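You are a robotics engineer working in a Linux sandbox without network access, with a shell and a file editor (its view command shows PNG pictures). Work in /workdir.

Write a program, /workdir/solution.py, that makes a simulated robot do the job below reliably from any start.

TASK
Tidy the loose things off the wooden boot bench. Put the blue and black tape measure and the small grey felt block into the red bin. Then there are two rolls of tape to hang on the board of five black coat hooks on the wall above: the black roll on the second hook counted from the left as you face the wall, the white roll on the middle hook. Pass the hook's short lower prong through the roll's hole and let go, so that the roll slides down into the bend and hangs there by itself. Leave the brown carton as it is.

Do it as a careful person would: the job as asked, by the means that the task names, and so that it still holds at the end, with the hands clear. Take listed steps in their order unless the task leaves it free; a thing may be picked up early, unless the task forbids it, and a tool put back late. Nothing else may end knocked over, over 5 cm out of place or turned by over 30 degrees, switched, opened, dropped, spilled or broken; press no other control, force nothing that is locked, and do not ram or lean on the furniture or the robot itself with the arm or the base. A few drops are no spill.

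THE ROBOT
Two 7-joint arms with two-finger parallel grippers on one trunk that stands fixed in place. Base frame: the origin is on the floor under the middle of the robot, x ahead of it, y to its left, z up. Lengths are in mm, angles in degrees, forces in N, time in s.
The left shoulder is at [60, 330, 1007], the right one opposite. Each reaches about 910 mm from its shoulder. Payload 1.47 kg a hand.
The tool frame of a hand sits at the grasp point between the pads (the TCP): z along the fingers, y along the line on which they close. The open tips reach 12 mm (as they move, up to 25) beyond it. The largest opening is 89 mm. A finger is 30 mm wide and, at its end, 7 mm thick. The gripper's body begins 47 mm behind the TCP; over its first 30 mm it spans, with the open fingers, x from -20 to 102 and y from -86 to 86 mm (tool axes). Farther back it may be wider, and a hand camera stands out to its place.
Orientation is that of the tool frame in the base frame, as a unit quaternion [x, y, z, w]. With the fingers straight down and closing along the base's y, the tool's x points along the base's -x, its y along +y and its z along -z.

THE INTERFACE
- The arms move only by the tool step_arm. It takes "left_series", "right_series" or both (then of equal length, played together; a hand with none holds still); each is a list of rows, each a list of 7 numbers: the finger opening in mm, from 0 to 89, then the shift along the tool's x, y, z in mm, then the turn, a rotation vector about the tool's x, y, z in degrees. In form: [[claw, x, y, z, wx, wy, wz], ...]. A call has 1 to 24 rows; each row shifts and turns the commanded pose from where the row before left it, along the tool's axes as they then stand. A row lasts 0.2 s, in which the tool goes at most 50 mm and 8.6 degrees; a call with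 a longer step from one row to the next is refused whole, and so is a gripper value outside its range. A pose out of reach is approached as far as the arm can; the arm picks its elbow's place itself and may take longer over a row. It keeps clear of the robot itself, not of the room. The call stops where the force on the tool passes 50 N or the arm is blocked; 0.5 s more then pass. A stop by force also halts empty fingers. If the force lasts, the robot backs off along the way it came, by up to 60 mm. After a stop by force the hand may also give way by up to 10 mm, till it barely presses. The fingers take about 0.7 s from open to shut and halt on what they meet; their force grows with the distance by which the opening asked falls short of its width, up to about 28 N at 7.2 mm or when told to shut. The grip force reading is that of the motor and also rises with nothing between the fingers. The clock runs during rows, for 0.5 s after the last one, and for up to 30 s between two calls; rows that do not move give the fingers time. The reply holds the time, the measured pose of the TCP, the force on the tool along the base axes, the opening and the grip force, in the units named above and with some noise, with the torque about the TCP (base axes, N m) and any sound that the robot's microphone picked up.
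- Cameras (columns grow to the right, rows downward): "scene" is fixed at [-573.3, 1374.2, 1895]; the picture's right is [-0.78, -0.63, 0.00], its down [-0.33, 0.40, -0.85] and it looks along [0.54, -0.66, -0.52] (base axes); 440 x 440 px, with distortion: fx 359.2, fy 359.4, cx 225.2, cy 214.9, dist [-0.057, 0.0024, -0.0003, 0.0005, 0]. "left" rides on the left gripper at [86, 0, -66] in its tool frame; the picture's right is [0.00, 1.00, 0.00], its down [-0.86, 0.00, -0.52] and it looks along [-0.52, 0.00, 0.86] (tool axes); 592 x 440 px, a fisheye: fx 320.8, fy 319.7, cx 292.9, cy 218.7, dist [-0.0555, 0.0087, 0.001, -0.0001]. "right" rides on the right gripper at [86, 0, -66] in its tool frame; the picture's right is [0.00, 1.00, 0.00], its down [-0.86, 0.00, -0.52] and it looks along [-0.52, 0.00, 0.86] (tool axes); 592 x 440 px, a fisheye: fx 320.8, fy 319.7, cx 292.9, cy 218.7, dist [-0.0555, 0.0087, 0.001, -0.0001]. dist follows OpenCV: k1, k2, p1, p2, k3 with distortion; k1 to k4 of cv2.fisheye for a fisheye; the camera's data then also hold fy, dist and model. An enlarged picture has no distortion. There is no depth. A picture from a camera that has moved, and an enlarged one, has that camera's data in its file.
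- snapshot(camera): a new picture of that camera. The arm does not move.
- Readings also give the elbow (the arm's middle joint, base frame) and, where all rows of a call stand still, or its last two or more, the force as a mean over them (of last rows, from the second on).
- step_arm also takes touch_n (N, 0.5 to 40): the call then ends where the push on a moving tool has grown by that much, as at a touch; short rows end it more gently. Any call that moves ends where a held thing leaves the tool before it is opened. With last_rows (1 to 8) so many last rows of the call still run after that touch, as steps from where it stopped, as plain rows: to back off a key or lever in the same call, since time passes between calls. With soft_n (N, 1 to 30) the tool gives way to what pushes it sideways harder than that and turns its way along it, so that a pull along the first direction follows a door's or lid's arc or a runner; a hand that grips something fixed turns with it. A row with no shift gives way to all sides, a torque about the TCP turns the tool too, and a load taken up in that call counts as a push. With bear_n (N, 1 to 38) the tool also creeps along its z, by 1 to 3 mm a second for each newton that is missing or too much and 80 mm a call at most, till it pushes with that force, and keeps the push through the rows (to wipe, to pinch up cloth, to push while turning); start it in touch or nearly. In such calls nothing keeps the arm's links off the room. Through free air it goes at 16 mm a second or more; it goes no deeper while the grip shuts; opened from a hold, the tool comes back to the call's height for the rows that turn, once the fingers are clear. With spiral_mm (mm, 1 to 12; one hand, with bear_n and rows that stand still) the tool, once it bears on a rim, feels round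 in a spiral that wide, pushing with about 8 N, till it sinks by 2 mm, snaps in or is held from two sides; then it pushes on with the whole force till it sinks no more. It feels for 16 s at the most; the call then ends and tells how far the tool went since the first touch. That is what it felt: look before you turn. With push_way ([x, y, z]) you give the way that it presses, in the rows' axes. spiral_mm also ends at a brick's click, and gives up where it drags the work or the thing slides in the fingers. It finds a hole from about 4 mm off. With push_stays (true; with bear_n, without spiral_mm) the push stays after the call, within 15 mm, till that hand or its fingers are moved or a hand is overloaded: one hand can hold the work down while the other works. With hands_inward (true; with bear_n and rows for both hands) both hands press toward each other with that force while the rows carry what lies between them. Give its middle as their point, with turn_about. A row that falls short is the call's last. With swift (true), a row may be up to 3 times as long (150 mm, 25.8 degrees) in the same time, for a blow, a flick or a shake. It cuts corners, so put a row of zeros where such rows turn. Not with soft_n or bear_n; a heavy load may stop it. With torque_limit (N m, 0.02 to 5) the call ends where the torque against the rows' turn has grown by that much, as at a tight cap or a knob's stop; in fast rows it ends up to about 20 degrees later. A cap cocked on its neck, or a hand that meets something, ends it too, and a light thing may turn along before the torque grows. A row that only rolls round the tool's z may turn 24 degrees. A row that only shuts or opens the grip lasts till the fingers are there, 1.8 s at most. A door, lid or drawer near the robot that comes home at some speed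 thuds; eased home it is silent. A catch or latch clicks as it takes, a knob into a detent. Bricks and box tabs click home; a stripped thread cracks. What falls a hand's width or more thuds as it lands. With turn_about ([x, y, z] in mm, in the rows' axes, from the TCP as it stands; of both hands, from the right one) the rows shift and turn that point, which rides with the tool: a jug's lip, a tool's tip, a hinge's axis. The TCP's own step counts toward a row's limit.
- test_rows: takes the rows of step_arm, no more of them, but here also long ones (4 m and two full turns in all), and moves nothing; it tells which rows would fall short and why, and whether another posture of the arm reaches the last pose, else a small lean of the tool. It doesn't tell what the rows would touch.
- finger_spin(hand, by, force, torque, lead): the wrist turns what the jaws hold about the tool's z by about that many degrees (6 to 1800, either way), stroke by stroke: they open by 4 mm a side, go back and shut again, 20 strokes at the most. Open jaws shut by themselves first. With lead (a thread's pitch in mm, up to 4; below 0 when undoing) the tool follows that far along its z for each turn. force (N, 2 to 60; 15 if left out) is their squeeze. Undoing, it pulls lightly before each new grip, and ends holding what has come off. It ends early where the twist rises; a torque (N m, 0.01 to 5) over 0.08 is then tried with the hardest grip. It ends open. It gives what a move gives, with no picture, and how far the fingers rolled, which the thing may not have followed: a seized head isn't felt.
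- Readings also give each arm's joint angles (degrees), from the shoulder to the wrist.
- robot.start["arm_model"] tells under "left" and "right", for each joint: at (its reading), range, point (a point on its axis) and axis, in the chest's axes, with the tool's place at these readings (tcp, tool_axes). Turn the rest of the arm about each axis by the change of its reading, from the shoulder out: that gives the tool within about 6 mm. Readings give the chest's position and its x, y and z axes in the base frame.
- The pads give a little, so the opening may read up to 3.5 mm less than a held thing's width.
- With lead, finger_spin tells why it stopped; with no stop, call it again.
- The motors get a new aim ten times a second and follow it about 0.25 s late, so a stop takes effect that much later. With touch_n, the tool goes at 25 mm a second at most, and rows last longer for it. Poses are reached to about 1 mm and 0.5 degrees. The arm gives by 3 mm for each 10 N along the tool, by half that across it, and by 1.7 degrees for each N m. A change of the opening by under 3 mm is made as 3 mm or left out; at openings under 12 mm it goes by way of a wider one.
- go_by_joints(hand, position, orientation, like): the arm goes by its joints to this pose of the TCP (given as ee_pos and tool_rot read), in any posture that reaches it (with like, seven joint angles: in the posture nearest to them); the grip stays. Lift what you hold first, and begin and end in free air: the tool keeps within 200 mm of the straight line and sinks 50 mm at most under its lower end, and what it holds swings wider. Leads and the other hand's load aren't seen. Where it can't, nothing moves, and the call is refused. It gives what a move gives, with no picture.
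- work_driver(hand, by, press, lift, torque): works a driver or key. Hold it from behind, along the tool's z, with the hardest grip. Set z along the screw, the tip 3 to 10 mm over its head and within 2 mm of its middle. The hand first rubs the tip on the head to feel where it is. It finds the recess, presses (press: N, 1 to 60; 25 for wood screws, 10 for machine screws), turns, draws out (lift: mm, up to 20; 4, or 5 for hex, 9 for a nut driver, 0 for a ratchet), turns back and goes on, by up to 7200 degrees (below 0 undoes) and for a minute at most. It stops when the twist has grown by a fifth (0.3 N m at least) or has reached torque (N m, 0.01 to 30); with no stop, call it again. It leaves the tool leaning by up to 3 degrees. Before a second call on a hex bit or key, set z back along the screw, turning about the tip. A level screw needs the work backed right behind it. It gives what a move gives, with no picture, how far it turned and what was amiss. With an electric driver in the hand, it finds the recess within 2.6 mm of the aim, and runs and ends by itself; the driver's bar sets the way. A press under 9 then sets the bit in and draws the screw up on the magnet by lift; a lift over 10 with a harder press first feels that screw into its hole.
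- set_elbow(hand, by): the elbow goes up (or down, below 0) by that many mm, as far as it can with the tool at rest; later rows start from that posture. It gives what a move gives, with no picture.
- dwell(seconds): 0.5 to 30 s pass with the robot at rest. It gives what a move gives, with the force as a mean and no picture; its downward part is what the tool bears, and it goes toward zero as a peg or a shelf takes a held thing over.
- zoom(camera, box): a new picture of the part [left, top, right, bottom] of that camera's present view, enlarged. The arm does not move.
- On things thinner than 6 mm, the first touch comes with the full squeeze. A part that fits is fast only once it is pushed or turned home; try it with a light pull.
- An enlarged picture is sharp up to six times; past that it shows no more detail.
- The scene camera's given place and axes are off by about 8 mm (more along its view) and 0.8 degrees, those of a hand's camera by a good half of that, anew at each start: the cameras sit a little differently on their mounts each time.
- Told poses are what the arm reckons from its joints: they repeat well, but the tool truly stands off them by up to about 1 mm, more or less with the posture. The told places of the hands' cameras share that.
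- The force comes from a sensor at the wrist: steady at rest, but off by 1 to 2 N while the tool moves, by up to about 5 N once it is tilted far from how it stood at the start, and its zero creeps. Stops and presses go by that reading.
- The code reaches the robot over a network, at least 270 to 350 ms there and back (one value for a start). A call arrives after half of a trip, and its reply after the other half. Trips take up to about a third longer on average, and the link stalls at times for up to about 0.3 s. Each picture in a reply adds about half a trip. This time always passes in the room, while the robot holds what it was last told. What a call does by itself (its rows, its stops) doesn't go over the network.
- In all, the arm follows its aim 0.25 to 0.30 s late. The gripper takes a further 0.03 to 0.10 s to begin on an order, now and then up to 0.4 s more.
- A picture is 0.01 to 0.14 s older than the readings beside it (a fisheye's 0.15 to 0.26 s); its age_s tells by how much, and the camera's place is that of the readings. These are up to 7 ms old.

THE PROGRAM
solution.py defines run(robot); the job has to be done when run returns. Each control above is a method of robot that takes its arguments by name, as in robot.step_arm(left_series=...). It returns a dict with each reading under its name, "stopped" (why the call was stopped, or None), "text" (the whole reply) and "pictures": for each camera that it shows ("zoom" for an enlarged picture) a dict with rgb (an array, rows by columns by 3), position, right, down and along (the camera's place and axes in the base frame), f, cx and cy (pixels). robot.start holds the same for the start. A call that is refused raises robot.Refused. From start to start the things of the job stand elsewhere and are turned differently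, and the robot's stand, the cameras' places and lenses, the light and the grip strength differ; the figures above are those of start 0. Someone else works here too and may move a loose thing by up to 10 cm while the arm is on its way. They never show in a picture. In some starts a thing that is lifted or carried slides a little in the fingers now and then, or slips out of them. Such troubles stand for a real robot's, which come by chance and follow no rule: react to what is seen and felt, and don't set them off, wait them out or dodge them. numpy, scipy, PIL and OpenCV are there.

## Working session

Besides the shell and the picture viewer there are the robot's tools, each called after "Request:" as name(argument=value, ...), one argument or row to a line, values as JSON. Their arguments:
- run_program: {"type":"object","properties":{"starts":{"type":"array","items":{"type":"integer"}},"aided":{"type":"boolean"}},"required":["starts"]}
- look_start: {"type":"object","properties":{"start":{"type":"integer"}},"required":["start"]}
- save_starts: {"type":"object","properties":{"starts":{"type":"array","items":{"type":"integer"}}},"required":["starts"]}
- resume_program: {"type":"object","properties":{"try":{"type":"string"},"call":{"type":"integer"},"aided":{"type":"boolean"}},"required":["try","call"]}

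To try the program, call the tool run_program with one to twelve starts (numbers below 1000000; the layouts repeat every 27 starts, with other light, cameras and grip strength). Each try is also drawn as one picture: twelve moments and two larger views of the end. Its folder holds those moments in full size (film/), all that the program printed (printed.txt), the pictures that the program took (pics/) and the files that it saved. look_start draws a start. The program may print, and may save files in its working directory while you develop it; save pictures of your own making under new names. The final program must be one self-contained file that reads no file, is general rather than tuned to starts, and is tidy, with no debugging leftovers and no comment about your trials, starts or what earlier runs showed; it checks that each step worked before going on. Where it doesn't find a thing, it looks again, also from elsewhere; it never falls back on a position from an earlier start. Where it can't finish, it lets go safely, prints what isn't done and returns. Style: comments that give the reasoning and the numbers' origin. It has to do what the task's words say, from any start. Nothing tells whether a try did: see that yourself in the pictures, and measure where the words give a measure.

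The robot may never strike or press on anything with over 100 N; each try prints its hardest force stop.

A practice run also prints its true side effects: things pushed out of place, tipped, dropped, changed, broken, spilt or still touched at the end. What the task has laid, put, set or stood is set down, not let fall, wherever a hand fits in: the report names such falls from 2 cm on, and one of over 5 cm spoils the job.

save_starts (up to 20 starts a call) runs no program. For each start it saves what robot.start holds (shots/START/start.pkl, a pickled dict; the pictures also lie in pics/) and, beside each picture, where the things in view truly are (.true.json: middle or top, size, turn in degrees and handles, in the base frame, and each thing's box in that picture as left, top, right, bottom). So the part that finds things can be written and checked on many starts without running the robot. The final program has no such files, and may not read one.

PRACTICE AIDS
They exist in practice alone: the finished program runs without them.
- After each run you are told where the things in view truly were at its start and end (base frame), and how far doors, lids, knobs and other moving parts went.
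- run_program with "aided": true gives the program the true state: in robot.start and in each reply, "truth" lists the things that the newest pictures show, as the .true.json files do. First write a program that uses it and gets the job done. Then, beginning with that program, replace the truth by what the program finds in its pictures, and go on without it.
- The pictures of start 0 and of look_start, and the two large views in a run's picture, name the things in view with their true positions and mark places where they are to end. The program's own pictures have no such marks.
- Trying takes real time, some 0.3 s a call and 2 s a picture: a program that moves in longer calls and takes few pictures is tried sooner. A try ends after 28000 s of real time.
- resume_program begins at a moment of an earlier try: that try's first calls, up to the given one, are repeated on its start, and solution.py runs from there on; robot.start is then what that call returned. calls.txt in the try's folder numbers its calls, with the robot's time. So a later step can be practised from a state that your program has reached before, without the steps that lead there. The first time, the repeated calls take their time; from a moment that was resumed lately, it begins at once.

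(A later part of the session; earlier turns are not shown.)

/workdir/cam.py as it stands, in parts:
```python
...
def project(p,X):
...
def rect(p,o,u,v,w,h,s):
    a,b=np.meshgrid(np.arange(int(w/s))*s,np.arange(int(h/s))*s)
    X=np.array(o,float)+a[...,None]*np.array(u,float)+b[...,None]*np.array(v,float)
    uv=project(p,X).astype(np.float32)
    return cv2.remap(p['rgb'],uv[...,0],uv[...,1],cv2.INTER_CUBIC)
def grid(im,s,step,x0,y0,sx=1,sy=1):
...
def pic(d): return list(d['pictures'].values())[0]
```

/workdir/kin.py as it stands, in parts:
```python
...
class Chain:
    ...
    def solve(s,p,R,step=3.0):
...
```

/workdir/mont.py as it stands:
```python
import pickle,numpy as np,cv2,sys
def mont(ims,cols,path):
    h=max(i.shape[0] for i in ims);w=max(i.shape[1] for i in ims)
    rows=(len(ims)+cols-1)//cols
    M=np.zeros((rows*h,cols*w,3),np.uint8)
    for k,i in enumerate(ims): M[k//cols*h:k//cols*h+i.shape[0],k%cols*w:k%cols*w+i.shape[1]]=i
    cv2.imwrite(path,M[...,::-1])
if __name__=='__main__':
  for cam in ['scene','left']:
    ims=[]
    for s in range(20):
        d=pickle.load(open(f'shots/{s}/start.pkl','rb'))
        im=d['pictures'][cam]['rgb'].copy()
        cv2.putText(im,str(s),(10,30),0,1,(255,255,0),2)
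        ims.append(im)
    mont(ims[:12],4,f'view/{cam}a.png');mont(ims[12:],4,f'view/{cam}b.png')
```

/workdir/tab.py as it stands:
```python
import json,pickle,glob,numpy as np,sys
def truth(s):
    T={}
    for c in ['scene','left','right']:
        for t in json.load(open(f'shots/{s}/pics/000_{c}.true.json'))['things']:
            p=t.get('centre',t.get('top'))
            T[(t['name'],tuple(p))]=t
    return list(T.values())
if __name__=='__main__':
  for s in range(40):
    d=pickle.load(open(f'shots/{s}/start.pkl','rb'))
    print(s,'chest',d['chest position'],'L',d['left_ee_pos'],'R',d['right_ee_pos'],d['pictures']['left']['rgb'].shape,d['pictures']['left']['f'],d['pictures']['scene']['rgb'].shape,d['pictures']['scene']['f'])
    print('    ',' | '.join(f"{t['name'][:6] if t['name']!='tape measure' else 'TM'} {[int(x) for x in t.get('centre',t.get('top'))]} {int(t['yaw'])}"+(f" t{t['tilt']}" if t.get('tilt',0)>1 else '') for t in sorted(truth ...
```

Request:
resume_program(
  try="runs/009_start1",
  call=50,
  aided=true,
)

```text
start 1: the program ran to its end; ended at 151 s after 46 calls; force stops 0; side effects: none; picture: runs/010_start1/film.png
truly, at the start (base frame, mm): tape measure middle [421.0, -97.0, 493.0], turned -38.0 degrees; parts bin middle [477.0, -421.0, 490.0], turned -112.0 degrees; felt block middle [459.0, 41.0, 477.0], turned 88.0 degrees; tape roll middle [590.0, 250.0, 480.0], turned -90.0 degrees; second coat hooks hook top [645.0, 240.0, 1568.0], turned -90.0 degrees; tape roll middle [590.0, 110.0, 480.0], turned -90.0 degrees; third coat hooks hook top [645.0, 100.0, 1568.0], turned -90.0 degrees
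truly, at the end (base frame, mm): tape measure middle [421.0, -97.0, 493.0], turned -38.0 degrees; parts bin middle [477.0, -421.0, 490.0], turned -112.0 degrees; felt block middle [459.0, 41.0, 477.0], turned 88.0 degrees; tape roll middle [645.0, 238.0, 1498.0], turned -90.0 degrees; second coat hooks hook top [645.0, 240.0, 1568.0], turned -90.0 degrees; tape roll middle [590.0, 110.0, 480.0], turned -90.0 degrees; third coat hooks hook top [645.0, 100.0, 1568.0], turned -90.0 degrees
1 at -2.0 0.1 f 0.2 -1.5 0.8
2 at -2.5 0.5 f 0.3 -8.1 2.8
-1 at -6.1 0.6 f -0.2 -2.4 -1.9
-2 at -1.6 -1.6 f -0.1 0.9 -0.2
-3 at -3.0 -2.6 f 0.3 1.2 -0.8
-4 at -3.0 -2.7 f 1.0 4.6 -1.7
8 at 7.3 0.3 f -0.0 -0.1 0.2
10 at 10.4 -0.2 f -0.0 -0.1 0.0
12 at 11.8 -0.3 f 0.1 -0.1 0.2
14 at 13.7 0.4 f -0.5 0.2 0.1
16 at 13.8 0.3 f -3.1 -0.4 0.0
18 at 14.5 1.0 f -7.4 -0.6 0.7
    in [635.0, 240.0, 1501.0] 64 -91.0 in tool [  4.1 -42.8  14.5]
grip 34 33.7 0.0 [0.0, 0.0, -0.1]
    open [645.0, 238.0, 1498.0] 77 -90.0 in tool [  5.6 -44.6  23.6]
grip 50 49.5 0.1 [0.0, 0.2, -0.1]
    open2 [645.0, 238.0, 1498.0] 77 -90.0 in tool [  5.6 -44.7  23.5]
left go [ 552.  283. 1504.] err [ 2.   0.6 -2.3] 1.1 q [  83.2  -41.6  -37.4   96.4  -87.1   49.4 -129.3] None t 123.1 []
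    away [645.0, 238.0, 1498.0] 77 -90.0 in tool [ -0.8 -45.8  91. ]
left go [ 494.  243. 1502.] err [ 0.3  0.7 -0.7] 0.2 q [  78.5  -43.8  -26.   103.   -87.3   56.  -124. ] None t 129.0 []
    later [645.0, 238.0, 1498.0] 77 -90.0 in tool [ -2.1  -6.2 150.9]
```

```bash
cd /workdir; python3 -c "
from cam import *;from mont import mont
S=pickle.load(open('runs/010_start1/S.pkl','rb'))
mont([np.ascontiguousarray(np.rot90(S[k]['rgb'],-1)) for k in ['in','open','later']]+[S['l']['rgb'][::-1,::-1]],4,'view/a.png')
"
```

```text
(no output)
```

View /workdir/view/a.png

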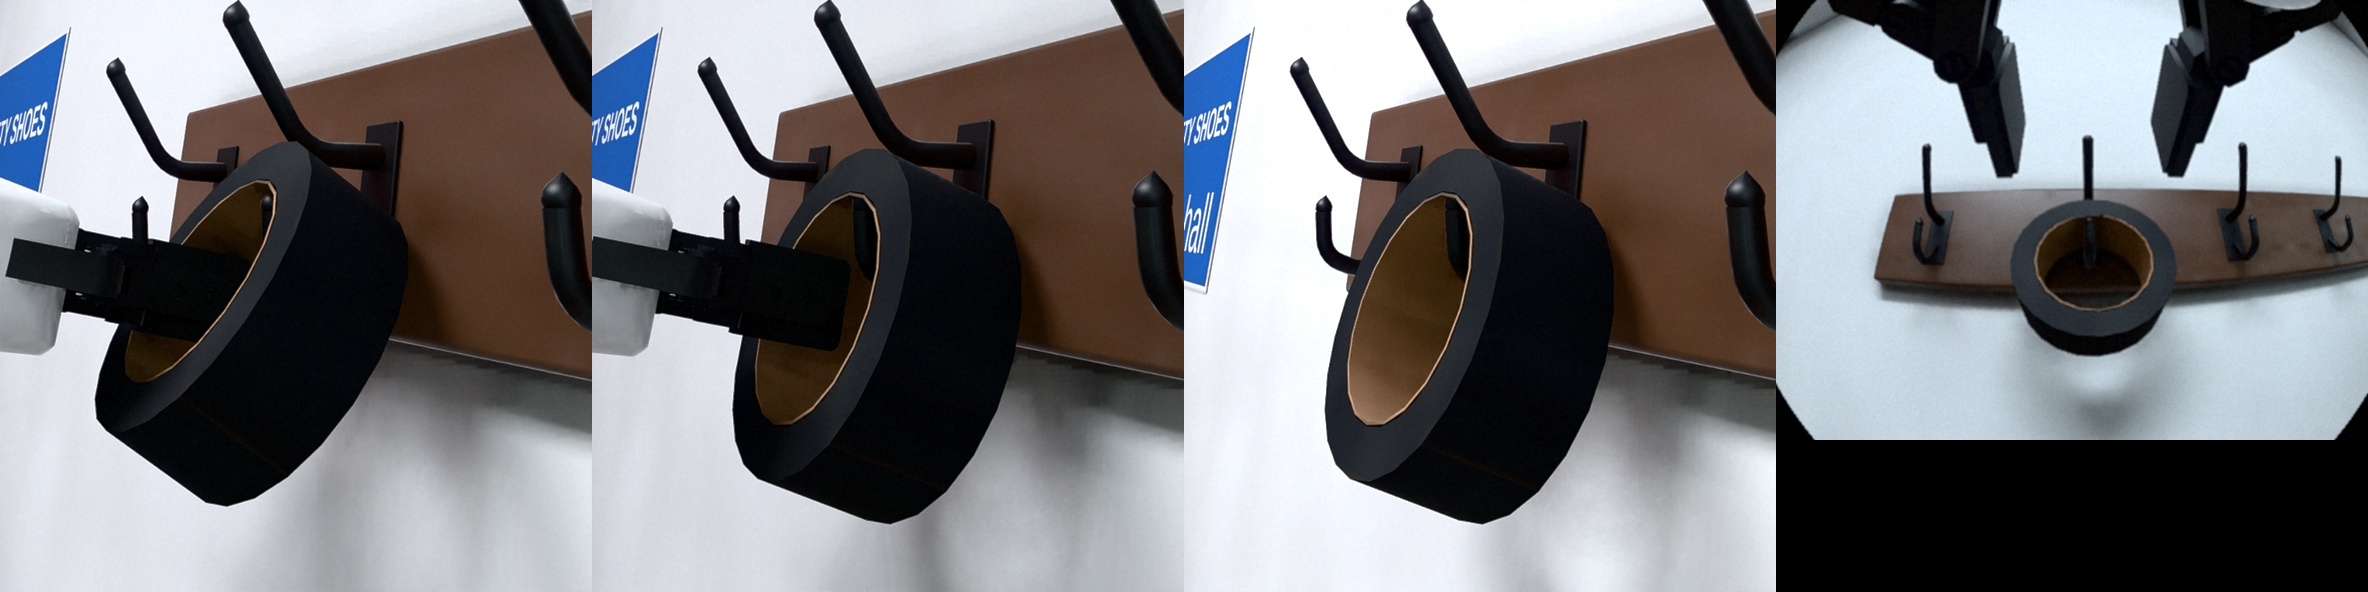

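```bash
cd /workdir; python3 -c "
from cam import *;from mont import mont
from scipy.spatial.transform import Rotation as Rot
ims=[]
for s in [1,8,9,22]:
  d=pickle.load(open(f'shots/{s}/start.pkl','rb'))
  for n in ['left','right']:
    p=d['pictures'][n];R=Rot.from_quat(d[n+'_tool_rot']).as_matrix();t=np.array(d[n+'_ee_pos'])
    print(s,n,(R.T@(p['position']-t)).round(1),(R.T@p['along']).round(3),p['f'],p['cx'],p['cy'])
  p=d['pictures']['left'];R=Rot.from_quat(d['left_tool_rot']).as_matrix();t=np.array(d['left_ee_pos'])
  im=(255*(p['rgb']/255)**0.5).astype(np.uint8)
  big=cv2.resize(im,None,fx=4,fy=4,interpolation=cv2.INTER_CUBIC)
  for sg in (-1,1):
    for x in (-16,16):
      for y,z in ((44.4,12),(51.4,12),(51.4,2),(59.4,2),(44.4,-28),(59.4,-28)):
        u,v=project(p,t+R@[x,sg*y,z]);cv2.circle(big,(int((u+.5)*4),int((v+.5)*4)),4,(255,0,0),-1)
  ims.append(np.hstack([big[1000:1760,320:860],big[1000:1760,1520:2060]]))
mont(ims,2,'view/a.png')
"
```

```text
1 left [ 86.5   0.7 -66.5] [-0.515  0.001  0.857] 320.8 292.9 218.7
1 right [ 86.9   0.  -65.9] [-0.516 -0.     0.857] 320.8 292.9 218.7
8 left [ 86.3   0.6 -66.2] [-0.519 -0.     0.855] 320.8 292.9 218.7
8 right [ 86.9   0.2 -66.2] [-0.517  0.001  0.856] 320.8 292.9 218.7
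9 left [ 85.7   0.1 -66.1] [-0.516 -0.     0.856] 320.8 292.9 218.7
9 right [ 86.4   0.9 -66.2] [-0.516 -0.     0.856] 320.8 292.9 218.7
22 left [ 86.3   0.6 -66.4] [-0.518 -0.001  0.856] 320.8 292.9 218.7
22 right [ 87.  -0. -66.] [-0.518  0.     0.856] 320.8 292.9 218.7
```

View /workdir/view/a.png

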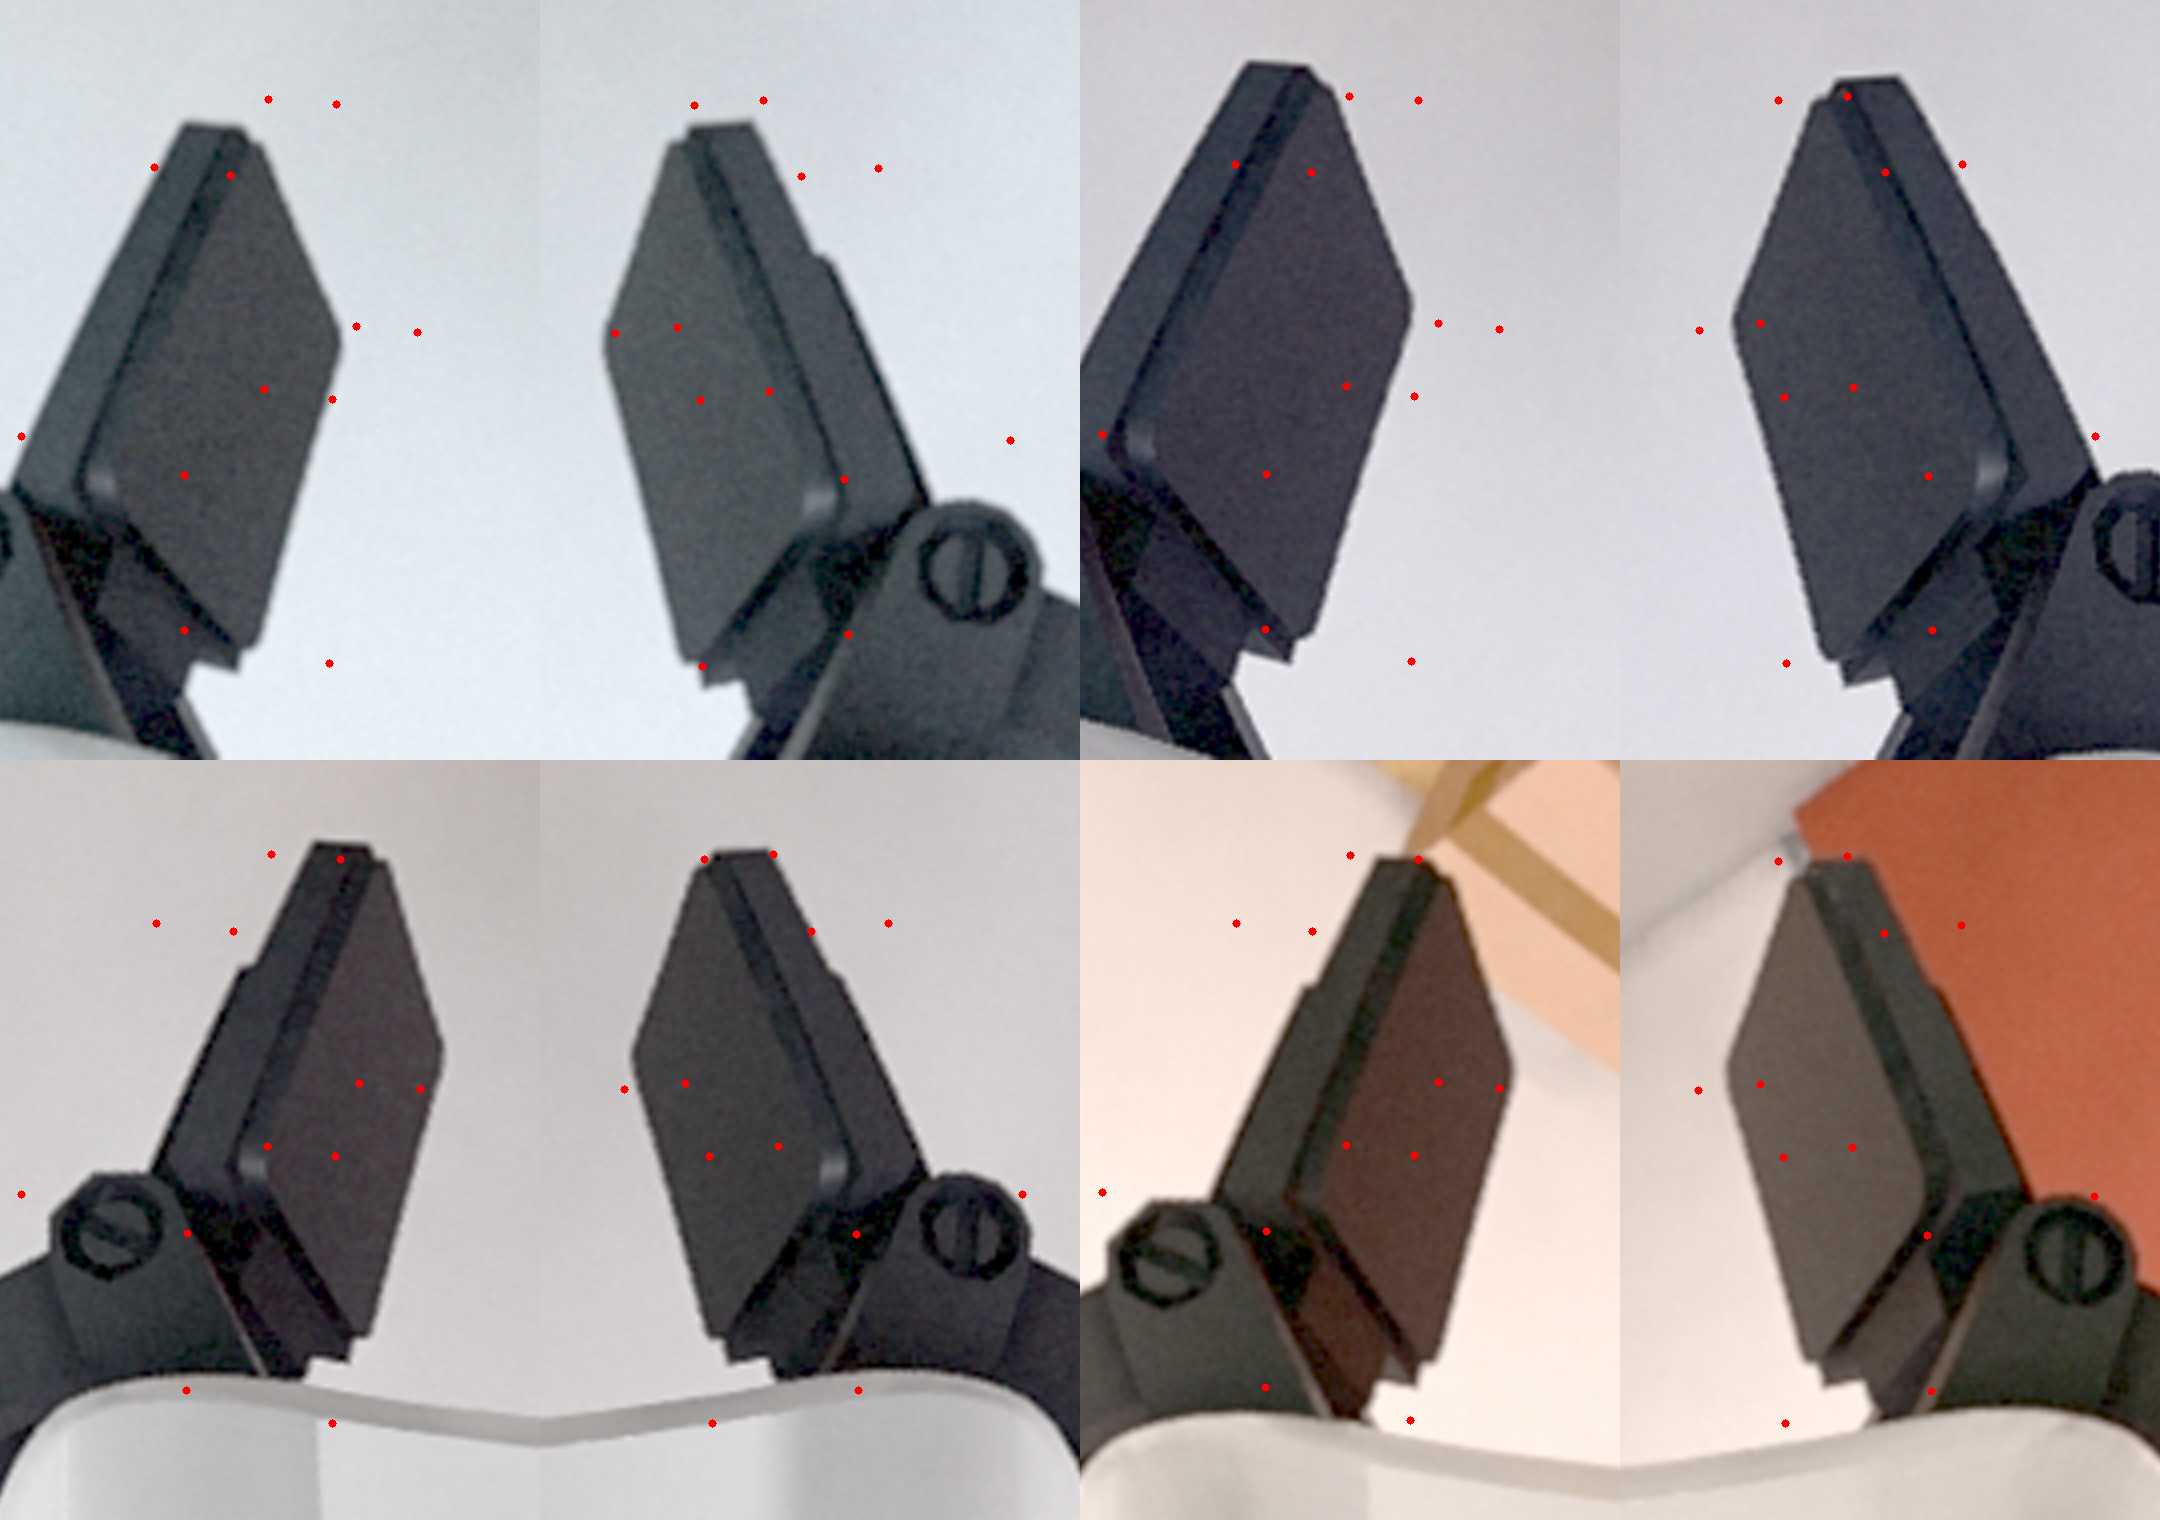

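```bash
cd /workdir; cat > fcal.py <<'E'
import numpy as np,cv2,pickle
from scipy.optimize import least_squares
from scipy.spatial.transform import Rotation as Rot
from scipy.ndimage import map_coordinates,gaussian_filter1d
from cam import project
def toolcam(d,n):
    p=d['pictures'][n];R=Rot.from_quat(d[n+'_tool_rot']).as_matrix();t=np.array(d[n+'_ee_pos'])
    return dict(p,position=R.T@(p['position']-t),right=R.T@p['right'],down=R.T@p['down'],along=R.T@p['along'])
def moved(p,e):
    A=np.c_[p['right'],p['down'],p['along']];B=A@Rot.from_rotvec(e[3:],degrees=True).as_matrix()
    return dict(p,position=p['position']+A@e[:3],right=B[:,0],down=B[:,1],along=B[:,2])
def model(g,half):
    zp,xp,zt,xt,yo=g;P=[];O=[]
    for s in(-1,1):
        for a,b,o,n in [((11,half,zp),(-11,half,zp),(0,-1,1),10),((-xp,half,zp-4),(-xp,half,zp-35),(-1,-1,0),14),
                        ((xt,half+3,zt),(xt,half+5.5,zt),(1,0,1),5),((xt,half+yo,zt-2),(xt,half+yo,zt-10),(0,1,0),7)]:
            a,b,o=[np.array(v,float)*[1,s,1] for v in(a,b,o)]
            for t in np.linspace(0,1,n): P.append([a+t*(b-a),a+t*(b-a)+0.01*(b-a),a+t*(b-a)+o])
    return np.array(P)
def normals(p,M):
    uv=project(p,M);t=uv[:,1]-uv[:,0];n=np.c_[t[:,1],-t[:,0]];n/=np.linalg.norm(n,axis=1)[:,None]
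    n*=np.sign(((uv[:,2]-uv[:,0])*n).sum(1))[:,None];return uv[:,0],n
def sample(im,uv): return map_coordinates(im,[uv[...,1],uv[...,0]],order=1,mode='nearest')
def edges(im,uv,n,r):
    s=np.arange(-r,r+.01,0.25);prof=sample(im,uv[:,None]+s[None,:,None]*n[:,None])
    g=gaussian_filter1d(prof,4,order=1,axis=1,mode='nearest');k=g.argmax(1).clip(1,len(s)-2);i=np.arange(len(uv))
    a,b,c=g[i,k-1],g[i,k],g[i,k+1];off=s[k]+0.25*np.clip(0.5*(a-c)/(a-2*b+c-1e-9),-1,1)
    return uv+off[:,None]*n
SIG=np.array([3,3,5,.3,.3,.3])
def calib(p,g,half):
    im=np.minimum(p['rgb'].max(2),170).astype(np.float32);M=model(g,half)
    uv,n=normals(p,M);G=np.stack(np.meshgrid(*[np.arange(-12,12.1,1.5)]*2,np.arange(-16,16.1,2)),-1).reshape(-1,3)
    A=np.c_[p['right'],p['down'],p['along']];U=project(p,M[None,:,0]-(G@A.T)[:,None])
    sc=(sample(im,U+4*n)-sample(im,U-4*n)).mean(1);e=np.r_[G[sc.argmax()],0,0,0]
    for r in(7,4,3):
        uv,n=normals(moved(p,e),M);T=edges(im,uv,n,r)
        f=lambda e:np.r_[((project(moved(p,e),M[:,0])-T)*n).sum(1)/0.5,e/SIG]
        e=least_squares(f,e,loss='soft_l1').x
    return e,T,n,f(e)[:-6]*0.5
if __name__=='__main__':
    np.set_printoptions(precision=2,suppress=True,linewidth=200)
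    D=[pickle.load(open(f'shots/{s}/start.pkl','rb')) for s in range(40)]
    C=[(toolcam(d,n),d[n+'_gripper_width']/2) for d in D for n in('left','right')]
    g=np.array([11.,15,12,16,7])
    for it in range(4):
        E=[calib(p,g,h) for p,h in C];e=np.array([x[0] for x in E])
        print(g,'mean',e.mean(0),'sd',e.std(0),'rms',np.mean([np.sqrt((x[3]**2).mean()) for x in E]),np.max([np.sqrt((x[3]**2).mean()) for x in E]))
        # joint step with the per-picture errors eliminated
        Hs=np.zeros((5,5));bs=np.zeros(5)
        for (p,h),(e,T,n,_) in zip(C,E):
            f=lambda x:np.r_[((project(moved(p,x[:6]),model(x[6:],h)[:,0])-T)*n).sum(1)/0.5,x[:6]/SIG]
            x=np.r_[e,g];r=f(x);J=np.array([(f(x+1e-3*np.eye(11)[k])-r)/1e-3 for k in range(11)]).T
            Pm=np.eye(len(r))-J[:,:6]@np.linalg.pinv(J[:,:6]);Hs+=J[:,6:].T@Pm@J[:,6:];bs+=J[:,6:].T@Pm@r
        g=g-np.linalg.solve(Hs,bs);print('sd g',np.sqrt(np.diag(np.linalg.inv(Hs))))
    for k in range(8):print(k//2,E[k][0])
    print(np.mean([x[3] for x in E],0))
E
time python3 fcal.py
```

```text
[11. 15. 12. 16.  7.] mean [-0.24  2.96 -0.64  2.08  0.05 -0.02] sd [2.57 3.3  5.28 0.69 0.17 0.25] rms 1.0813532150757943 1.2291631187937904
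sd g [0.51 0.41 0.53 0.43 0.1 ]
[10.94 14.01 10.66 15.64  7.14] mean [-0.33 -0.47  0.26  0.04  0.08 -0.05] sd [2.7  3.02 5.35 0.4  0.22 0.26] rms 0.18794554297270066 0.33977325373386064
sd g [0.51 0.41 0.53 0.43 0.1 ]
[10.59 14.22  9.72 15.76  6.91] mean [-0.34  0.02 -0.01  0.06  0.08 -0.06] sd [2.7  3.   5.33 0.39 0.22 0.26] rms 0.14906938405620654 0.3096991420360808
sd g [0.51 0.41 0.53 0.43 0.1 ]
[10.58 14.23  9.69 15.77  6.9 ] mean [-0.34  0.04 -0.01  0.06  0.08 -0.06] sd [2.7  3.01 5.33 0.39 0.22 0.26] rms 0.14907751090395432 0.31021041175557085
sd g [0.51 0.41 0.53 0.43 0.1 ]
0 [-1.46 -3.02 -1.93 -0.79  0.15  0.37]
0 [-1.46  3.43 -3.4   0.06 -0.01  0.14]
1 [4.37 1.15 6.23 0.08 0.29 0.43]
1 [ -0.66   3.69 -11.08  -0.2   -0.2   -0.23]
2 [-3.72 -0.98  1.11  0.44 -0.03 -0.09]
2 [ 2.65 -0.59 -8.46 -0.08 -0.25 -0.33]
3 [-4.27  2.48 -1.77  1.32  0.1   0.25]
3 [-3.93  1.13  9.87 -0.4   0.1   0.39]
[-0.05 -0.03 -0.03 -0.02 -0.02 -0.01  0.    0.04  0.04  0.07  0.04  0.01  0.01 -0.    0.02 -0.01 -0.03 -0.03 -0.05 -0.05 -0.07 -0.08 -0.1   0.12 -0.02 -0.02 -0.02 -0.02 -0.02 -0.05 -0.05 -0.03 -0.04
 -0.03 -0.03 -0.02 -0.02 -0.04 -0.02 -0.02 -0.01  0.01  0.02  0.02  0.02  0.04  0.01  0.    0.    0.01 -0.01  0.01 -0.   -0.02 -0.   -0.01 -0.01  0.01 -0.02  0.19  0.02  0.02  0.03  0.02  0.01  0.02
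  0.01  0.02  0.03  0.03  0.04  0.02]
real	0m25.301s
user	0m21.897s
sys	0m3.551s
```

```bash
cd /workdir; cat > cols.py <<'E'
from fcal import *
from tab import truth
from cam import rect,grid
from mont import mont
np.set_printoptions(precision=2,suppress=True,linewidth=200)
g=np.array([10.58,14.23,9.69,15.77,6.9])
out={};ims=[]
for s in range(40):
    d=pickle.load(open(f'shots/{s}/start.pkl','rb'));T=truth(s)
    hk=[t for t in T if t['name'].startswith('second')][0];a=np.radians(hk['yaw']+90);n=np.array([np.cos(a),np.sin(a),0]);l=np.array([-n[1],n[0],0]);z=np.array([0,0,1.])
    o=np.array(hk['top'])*[1,1,0]+55*n
    for h in('left','right'):
        e=calib(toolcam(d,h),g,d[h+'_gripper_width']/2)[0];p=moved(d['pictures'][h],e)
        if s in(1,22): ims.append(grid(rect(p,o+100*n+900*l+460*z,-l,-n,1900,600,1.),1.,50,900,100,-1,-1))
        def col(X):
            u,v=project(p,X)
            if not(60<u<530 and 3<v<436):return None
            return p['rgb'][int(v+.5)-1:int(v+.5)+2,int(u+.5)-1:int(u+.5)+2].reshape(-1,3).mean(0)+1
        w=[col(o+x*l-y*n+460*z) for x in range(-600,200,50) for y in(60,200,300)];w=np.median([x for x in w if x is not None],0)
        rolls=sorted([np.array(t['centre']) for t in T if t['name']=='tape roll'],key=lambda c:c@l)
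        P={'white':rolls[0]+20*z+47*n,'black':rolls[1]+20*z+47*n,'wall':o-200*l+560*z,'cartonside':o+330*l-200*n+560*z,'cartontop':o+450*l-260*n+720*z}
        for t in T:
            if t['name'] in('felt block','tape measure'):P[t['name']]=np.array(t['centre'])+z*t['size'][2]/2
            if t['name']=='parts bin':P['bin']=np.array(t['centre'])-25*z
        out.setdefault('wood',[]).append(np.r_[w[1],np.log(w[0]/w[1]),np.log(w[1]/w[2])])
        for k,X in P.items():
            c=col(X)
            if c is not None: c=c/w;out.setdefault(k,[]).append([c[1],np.log(c[0]/c[1]),np.log(c[1]/c[2])])
for k,v in out.items(): print(k,len(v),*np.percentile(v,[0,10,50,90,100],axis=0).T)
mont(ims[:2]+ims[3:],1,'view/a.png')
E
python3 cols.py
```

```text
wood 80 [ 92.   102.52 116.5  130.98 160.33] [0.2  0.25 0.3  0.35 0.4 ] [0.39 0.41 0.5  0.57 0.63]
white 75 [0.74 0.98 1.51 1.69 1.83] [-0.29 -0.28 -0.25 -0.11  0.02] [-0.58 -0.49 -0.42 -0.2   0.14]
black 75 [0.09 0.14 0.25 0.58 0.73] [-0.35 -0.11  0.03  0.11  0.19] [-0.88 -0.46 -0.01  0.16  0.29]
wall 74 [1.15 1.2  1.25 1.36 1.47] [-0.27 -0.25 -0.24 -0.22 -0.21] [-0.58 -0.5  -0.45 -0.4  -0.38]
tape measure 79 [0.14 0.22 0.27 0.34 0.45] [-0.39 -0.24 -0.15 -0.06  0.03] [-0.61 -0.48 -0.37 -0.23  0.08]
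bin 77 [0.15 0.17 0.21 0.25 0.29] [1.28 1.41 1.57 1.76 1.94] [-0.3  -0.2   0.12  0.54  0.82]
felt block 75 [0.74 0.77 0.82 0.91 0.92] [-0.35 -0.34 -0.32 -0.3  -0.28] [-0.66 -0.59 -0.53 -0.49 -0.45]
cartonside 36 [0.49 0.7  0.99 1.1  1.16] [-0.    0.01  0.02  0.08  0.18] [-0.27 -0.26 -0.23 -0.02  0.41]
cartontop 35 [0.65 0.97 1.1  1.17 1.23] [-0.11 -0.    0.01  0.03  0.11] [-0.32 -0.28 -0.25 -0.21  0.16]
```

View /workdir/view/a.png

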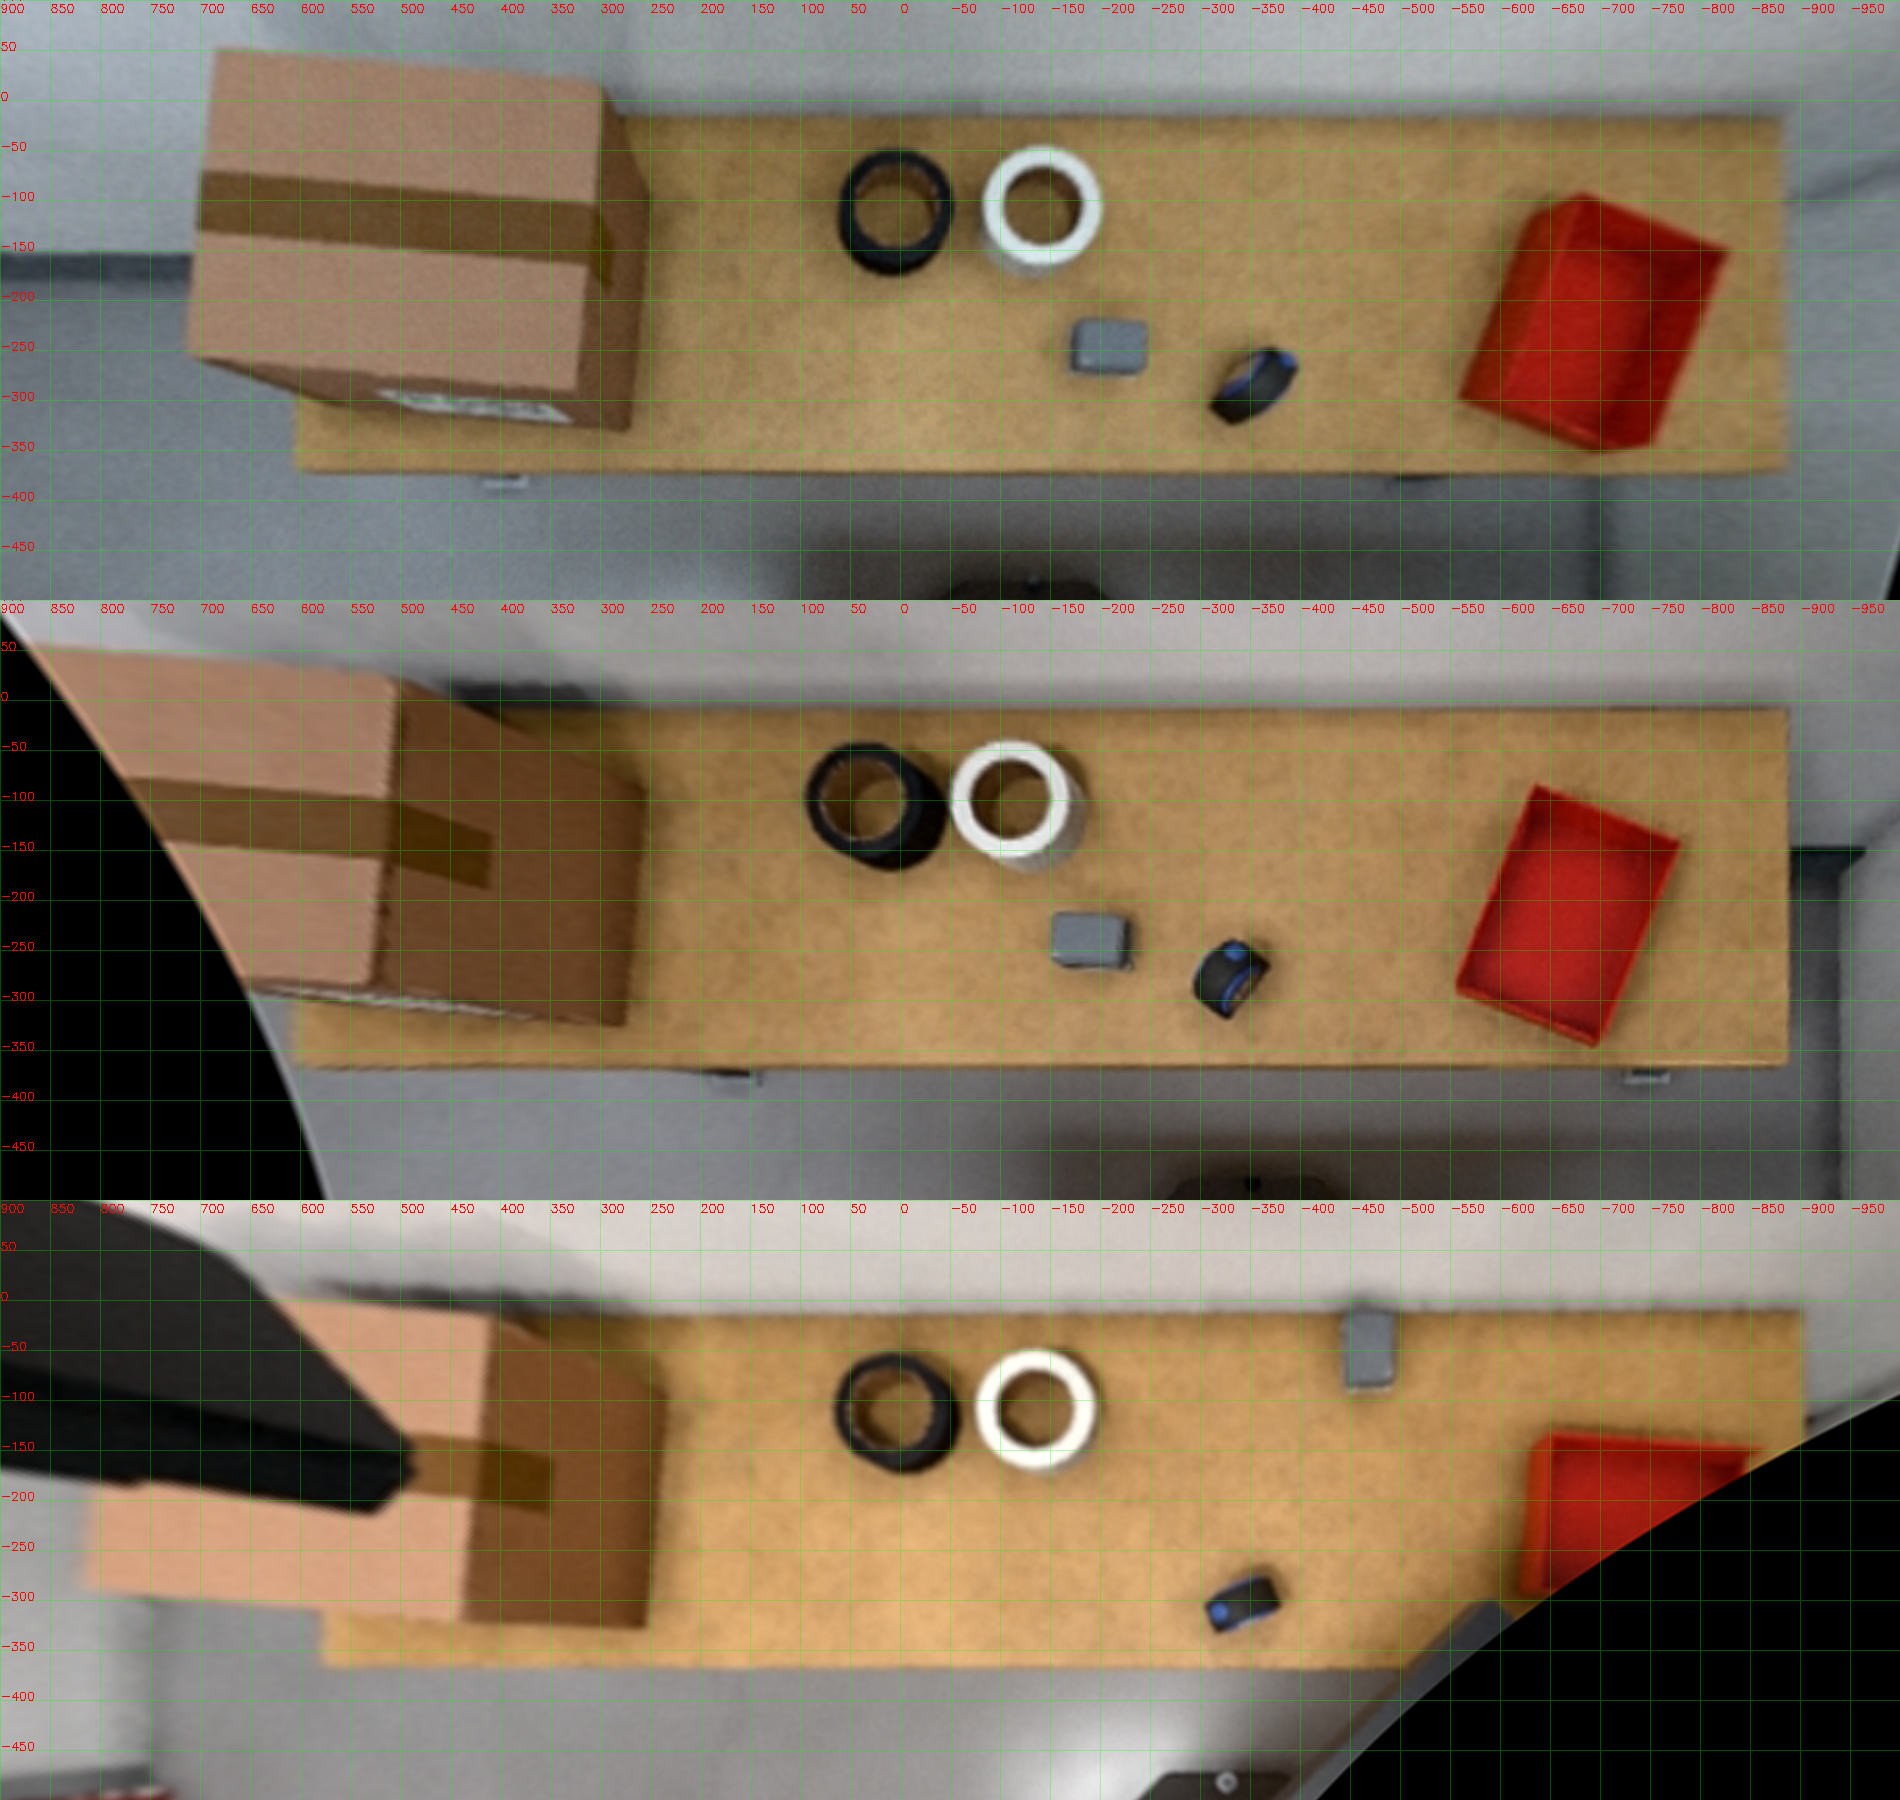

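```bash
cd /workdir; cat > t.py <<'E'
from fcal import *
from cam import rect,grid,pic
from mont import mont
g=np.array([10.58,14.23,9.69,15.77,6.9])
d=pickle.load(open(f'shots/1/start.pkl','rb'));E={h:calib(toolcam(d,h),g,44.4)[0] for h in('left','right')}
ims=[]
for h in E:
    im=rect(moved(d['pictures'][h],E[h]),[350,600,740],[0,-1,0],[-1,0,0],1200,300,1.);ims.append(grid((255*(im/255)**.5).astype(np.uint8),1.,50,600,350,-1,-1))
S=pickle.load(open('runs/004_start1/S.pkl','rb'))
a=np.radians(-38);u=np.array([np.cos(a),np.sin(a),0]);v=np.array([-u[1],u[0],0]);c=np.array([421,-97,460.]);z=np.array([0,0,1.])
r=[]
for k,h,s in[('c','right',-1),('d','left',1)]:
    im=rect(moved(pic(S[k]),E[h]),c+s*15*v-50*u+85*z,u,-z,100,100,1/3);r.append(grid(im,1/3,10,-50,85,1,-1))
im=rect(moved(pic(S['bz']),E['right']),c-50*u+50*v+45*z,u,-v,100,100,1/3);r.append(grid(im,1/3,10,-50,50,1,-1))
im=rect(moved(pic(S['b']),E['right']),[459+50,41+50,495],[0,-1,0],[-1,0,0],100,100,1/3);r.append(grid(im,1/3,10,50,50,-1,-1))
mont(ims+[np.hstack(r)],1,'view/a.png')
E
python3 t.py
```

```text
(no output)
```

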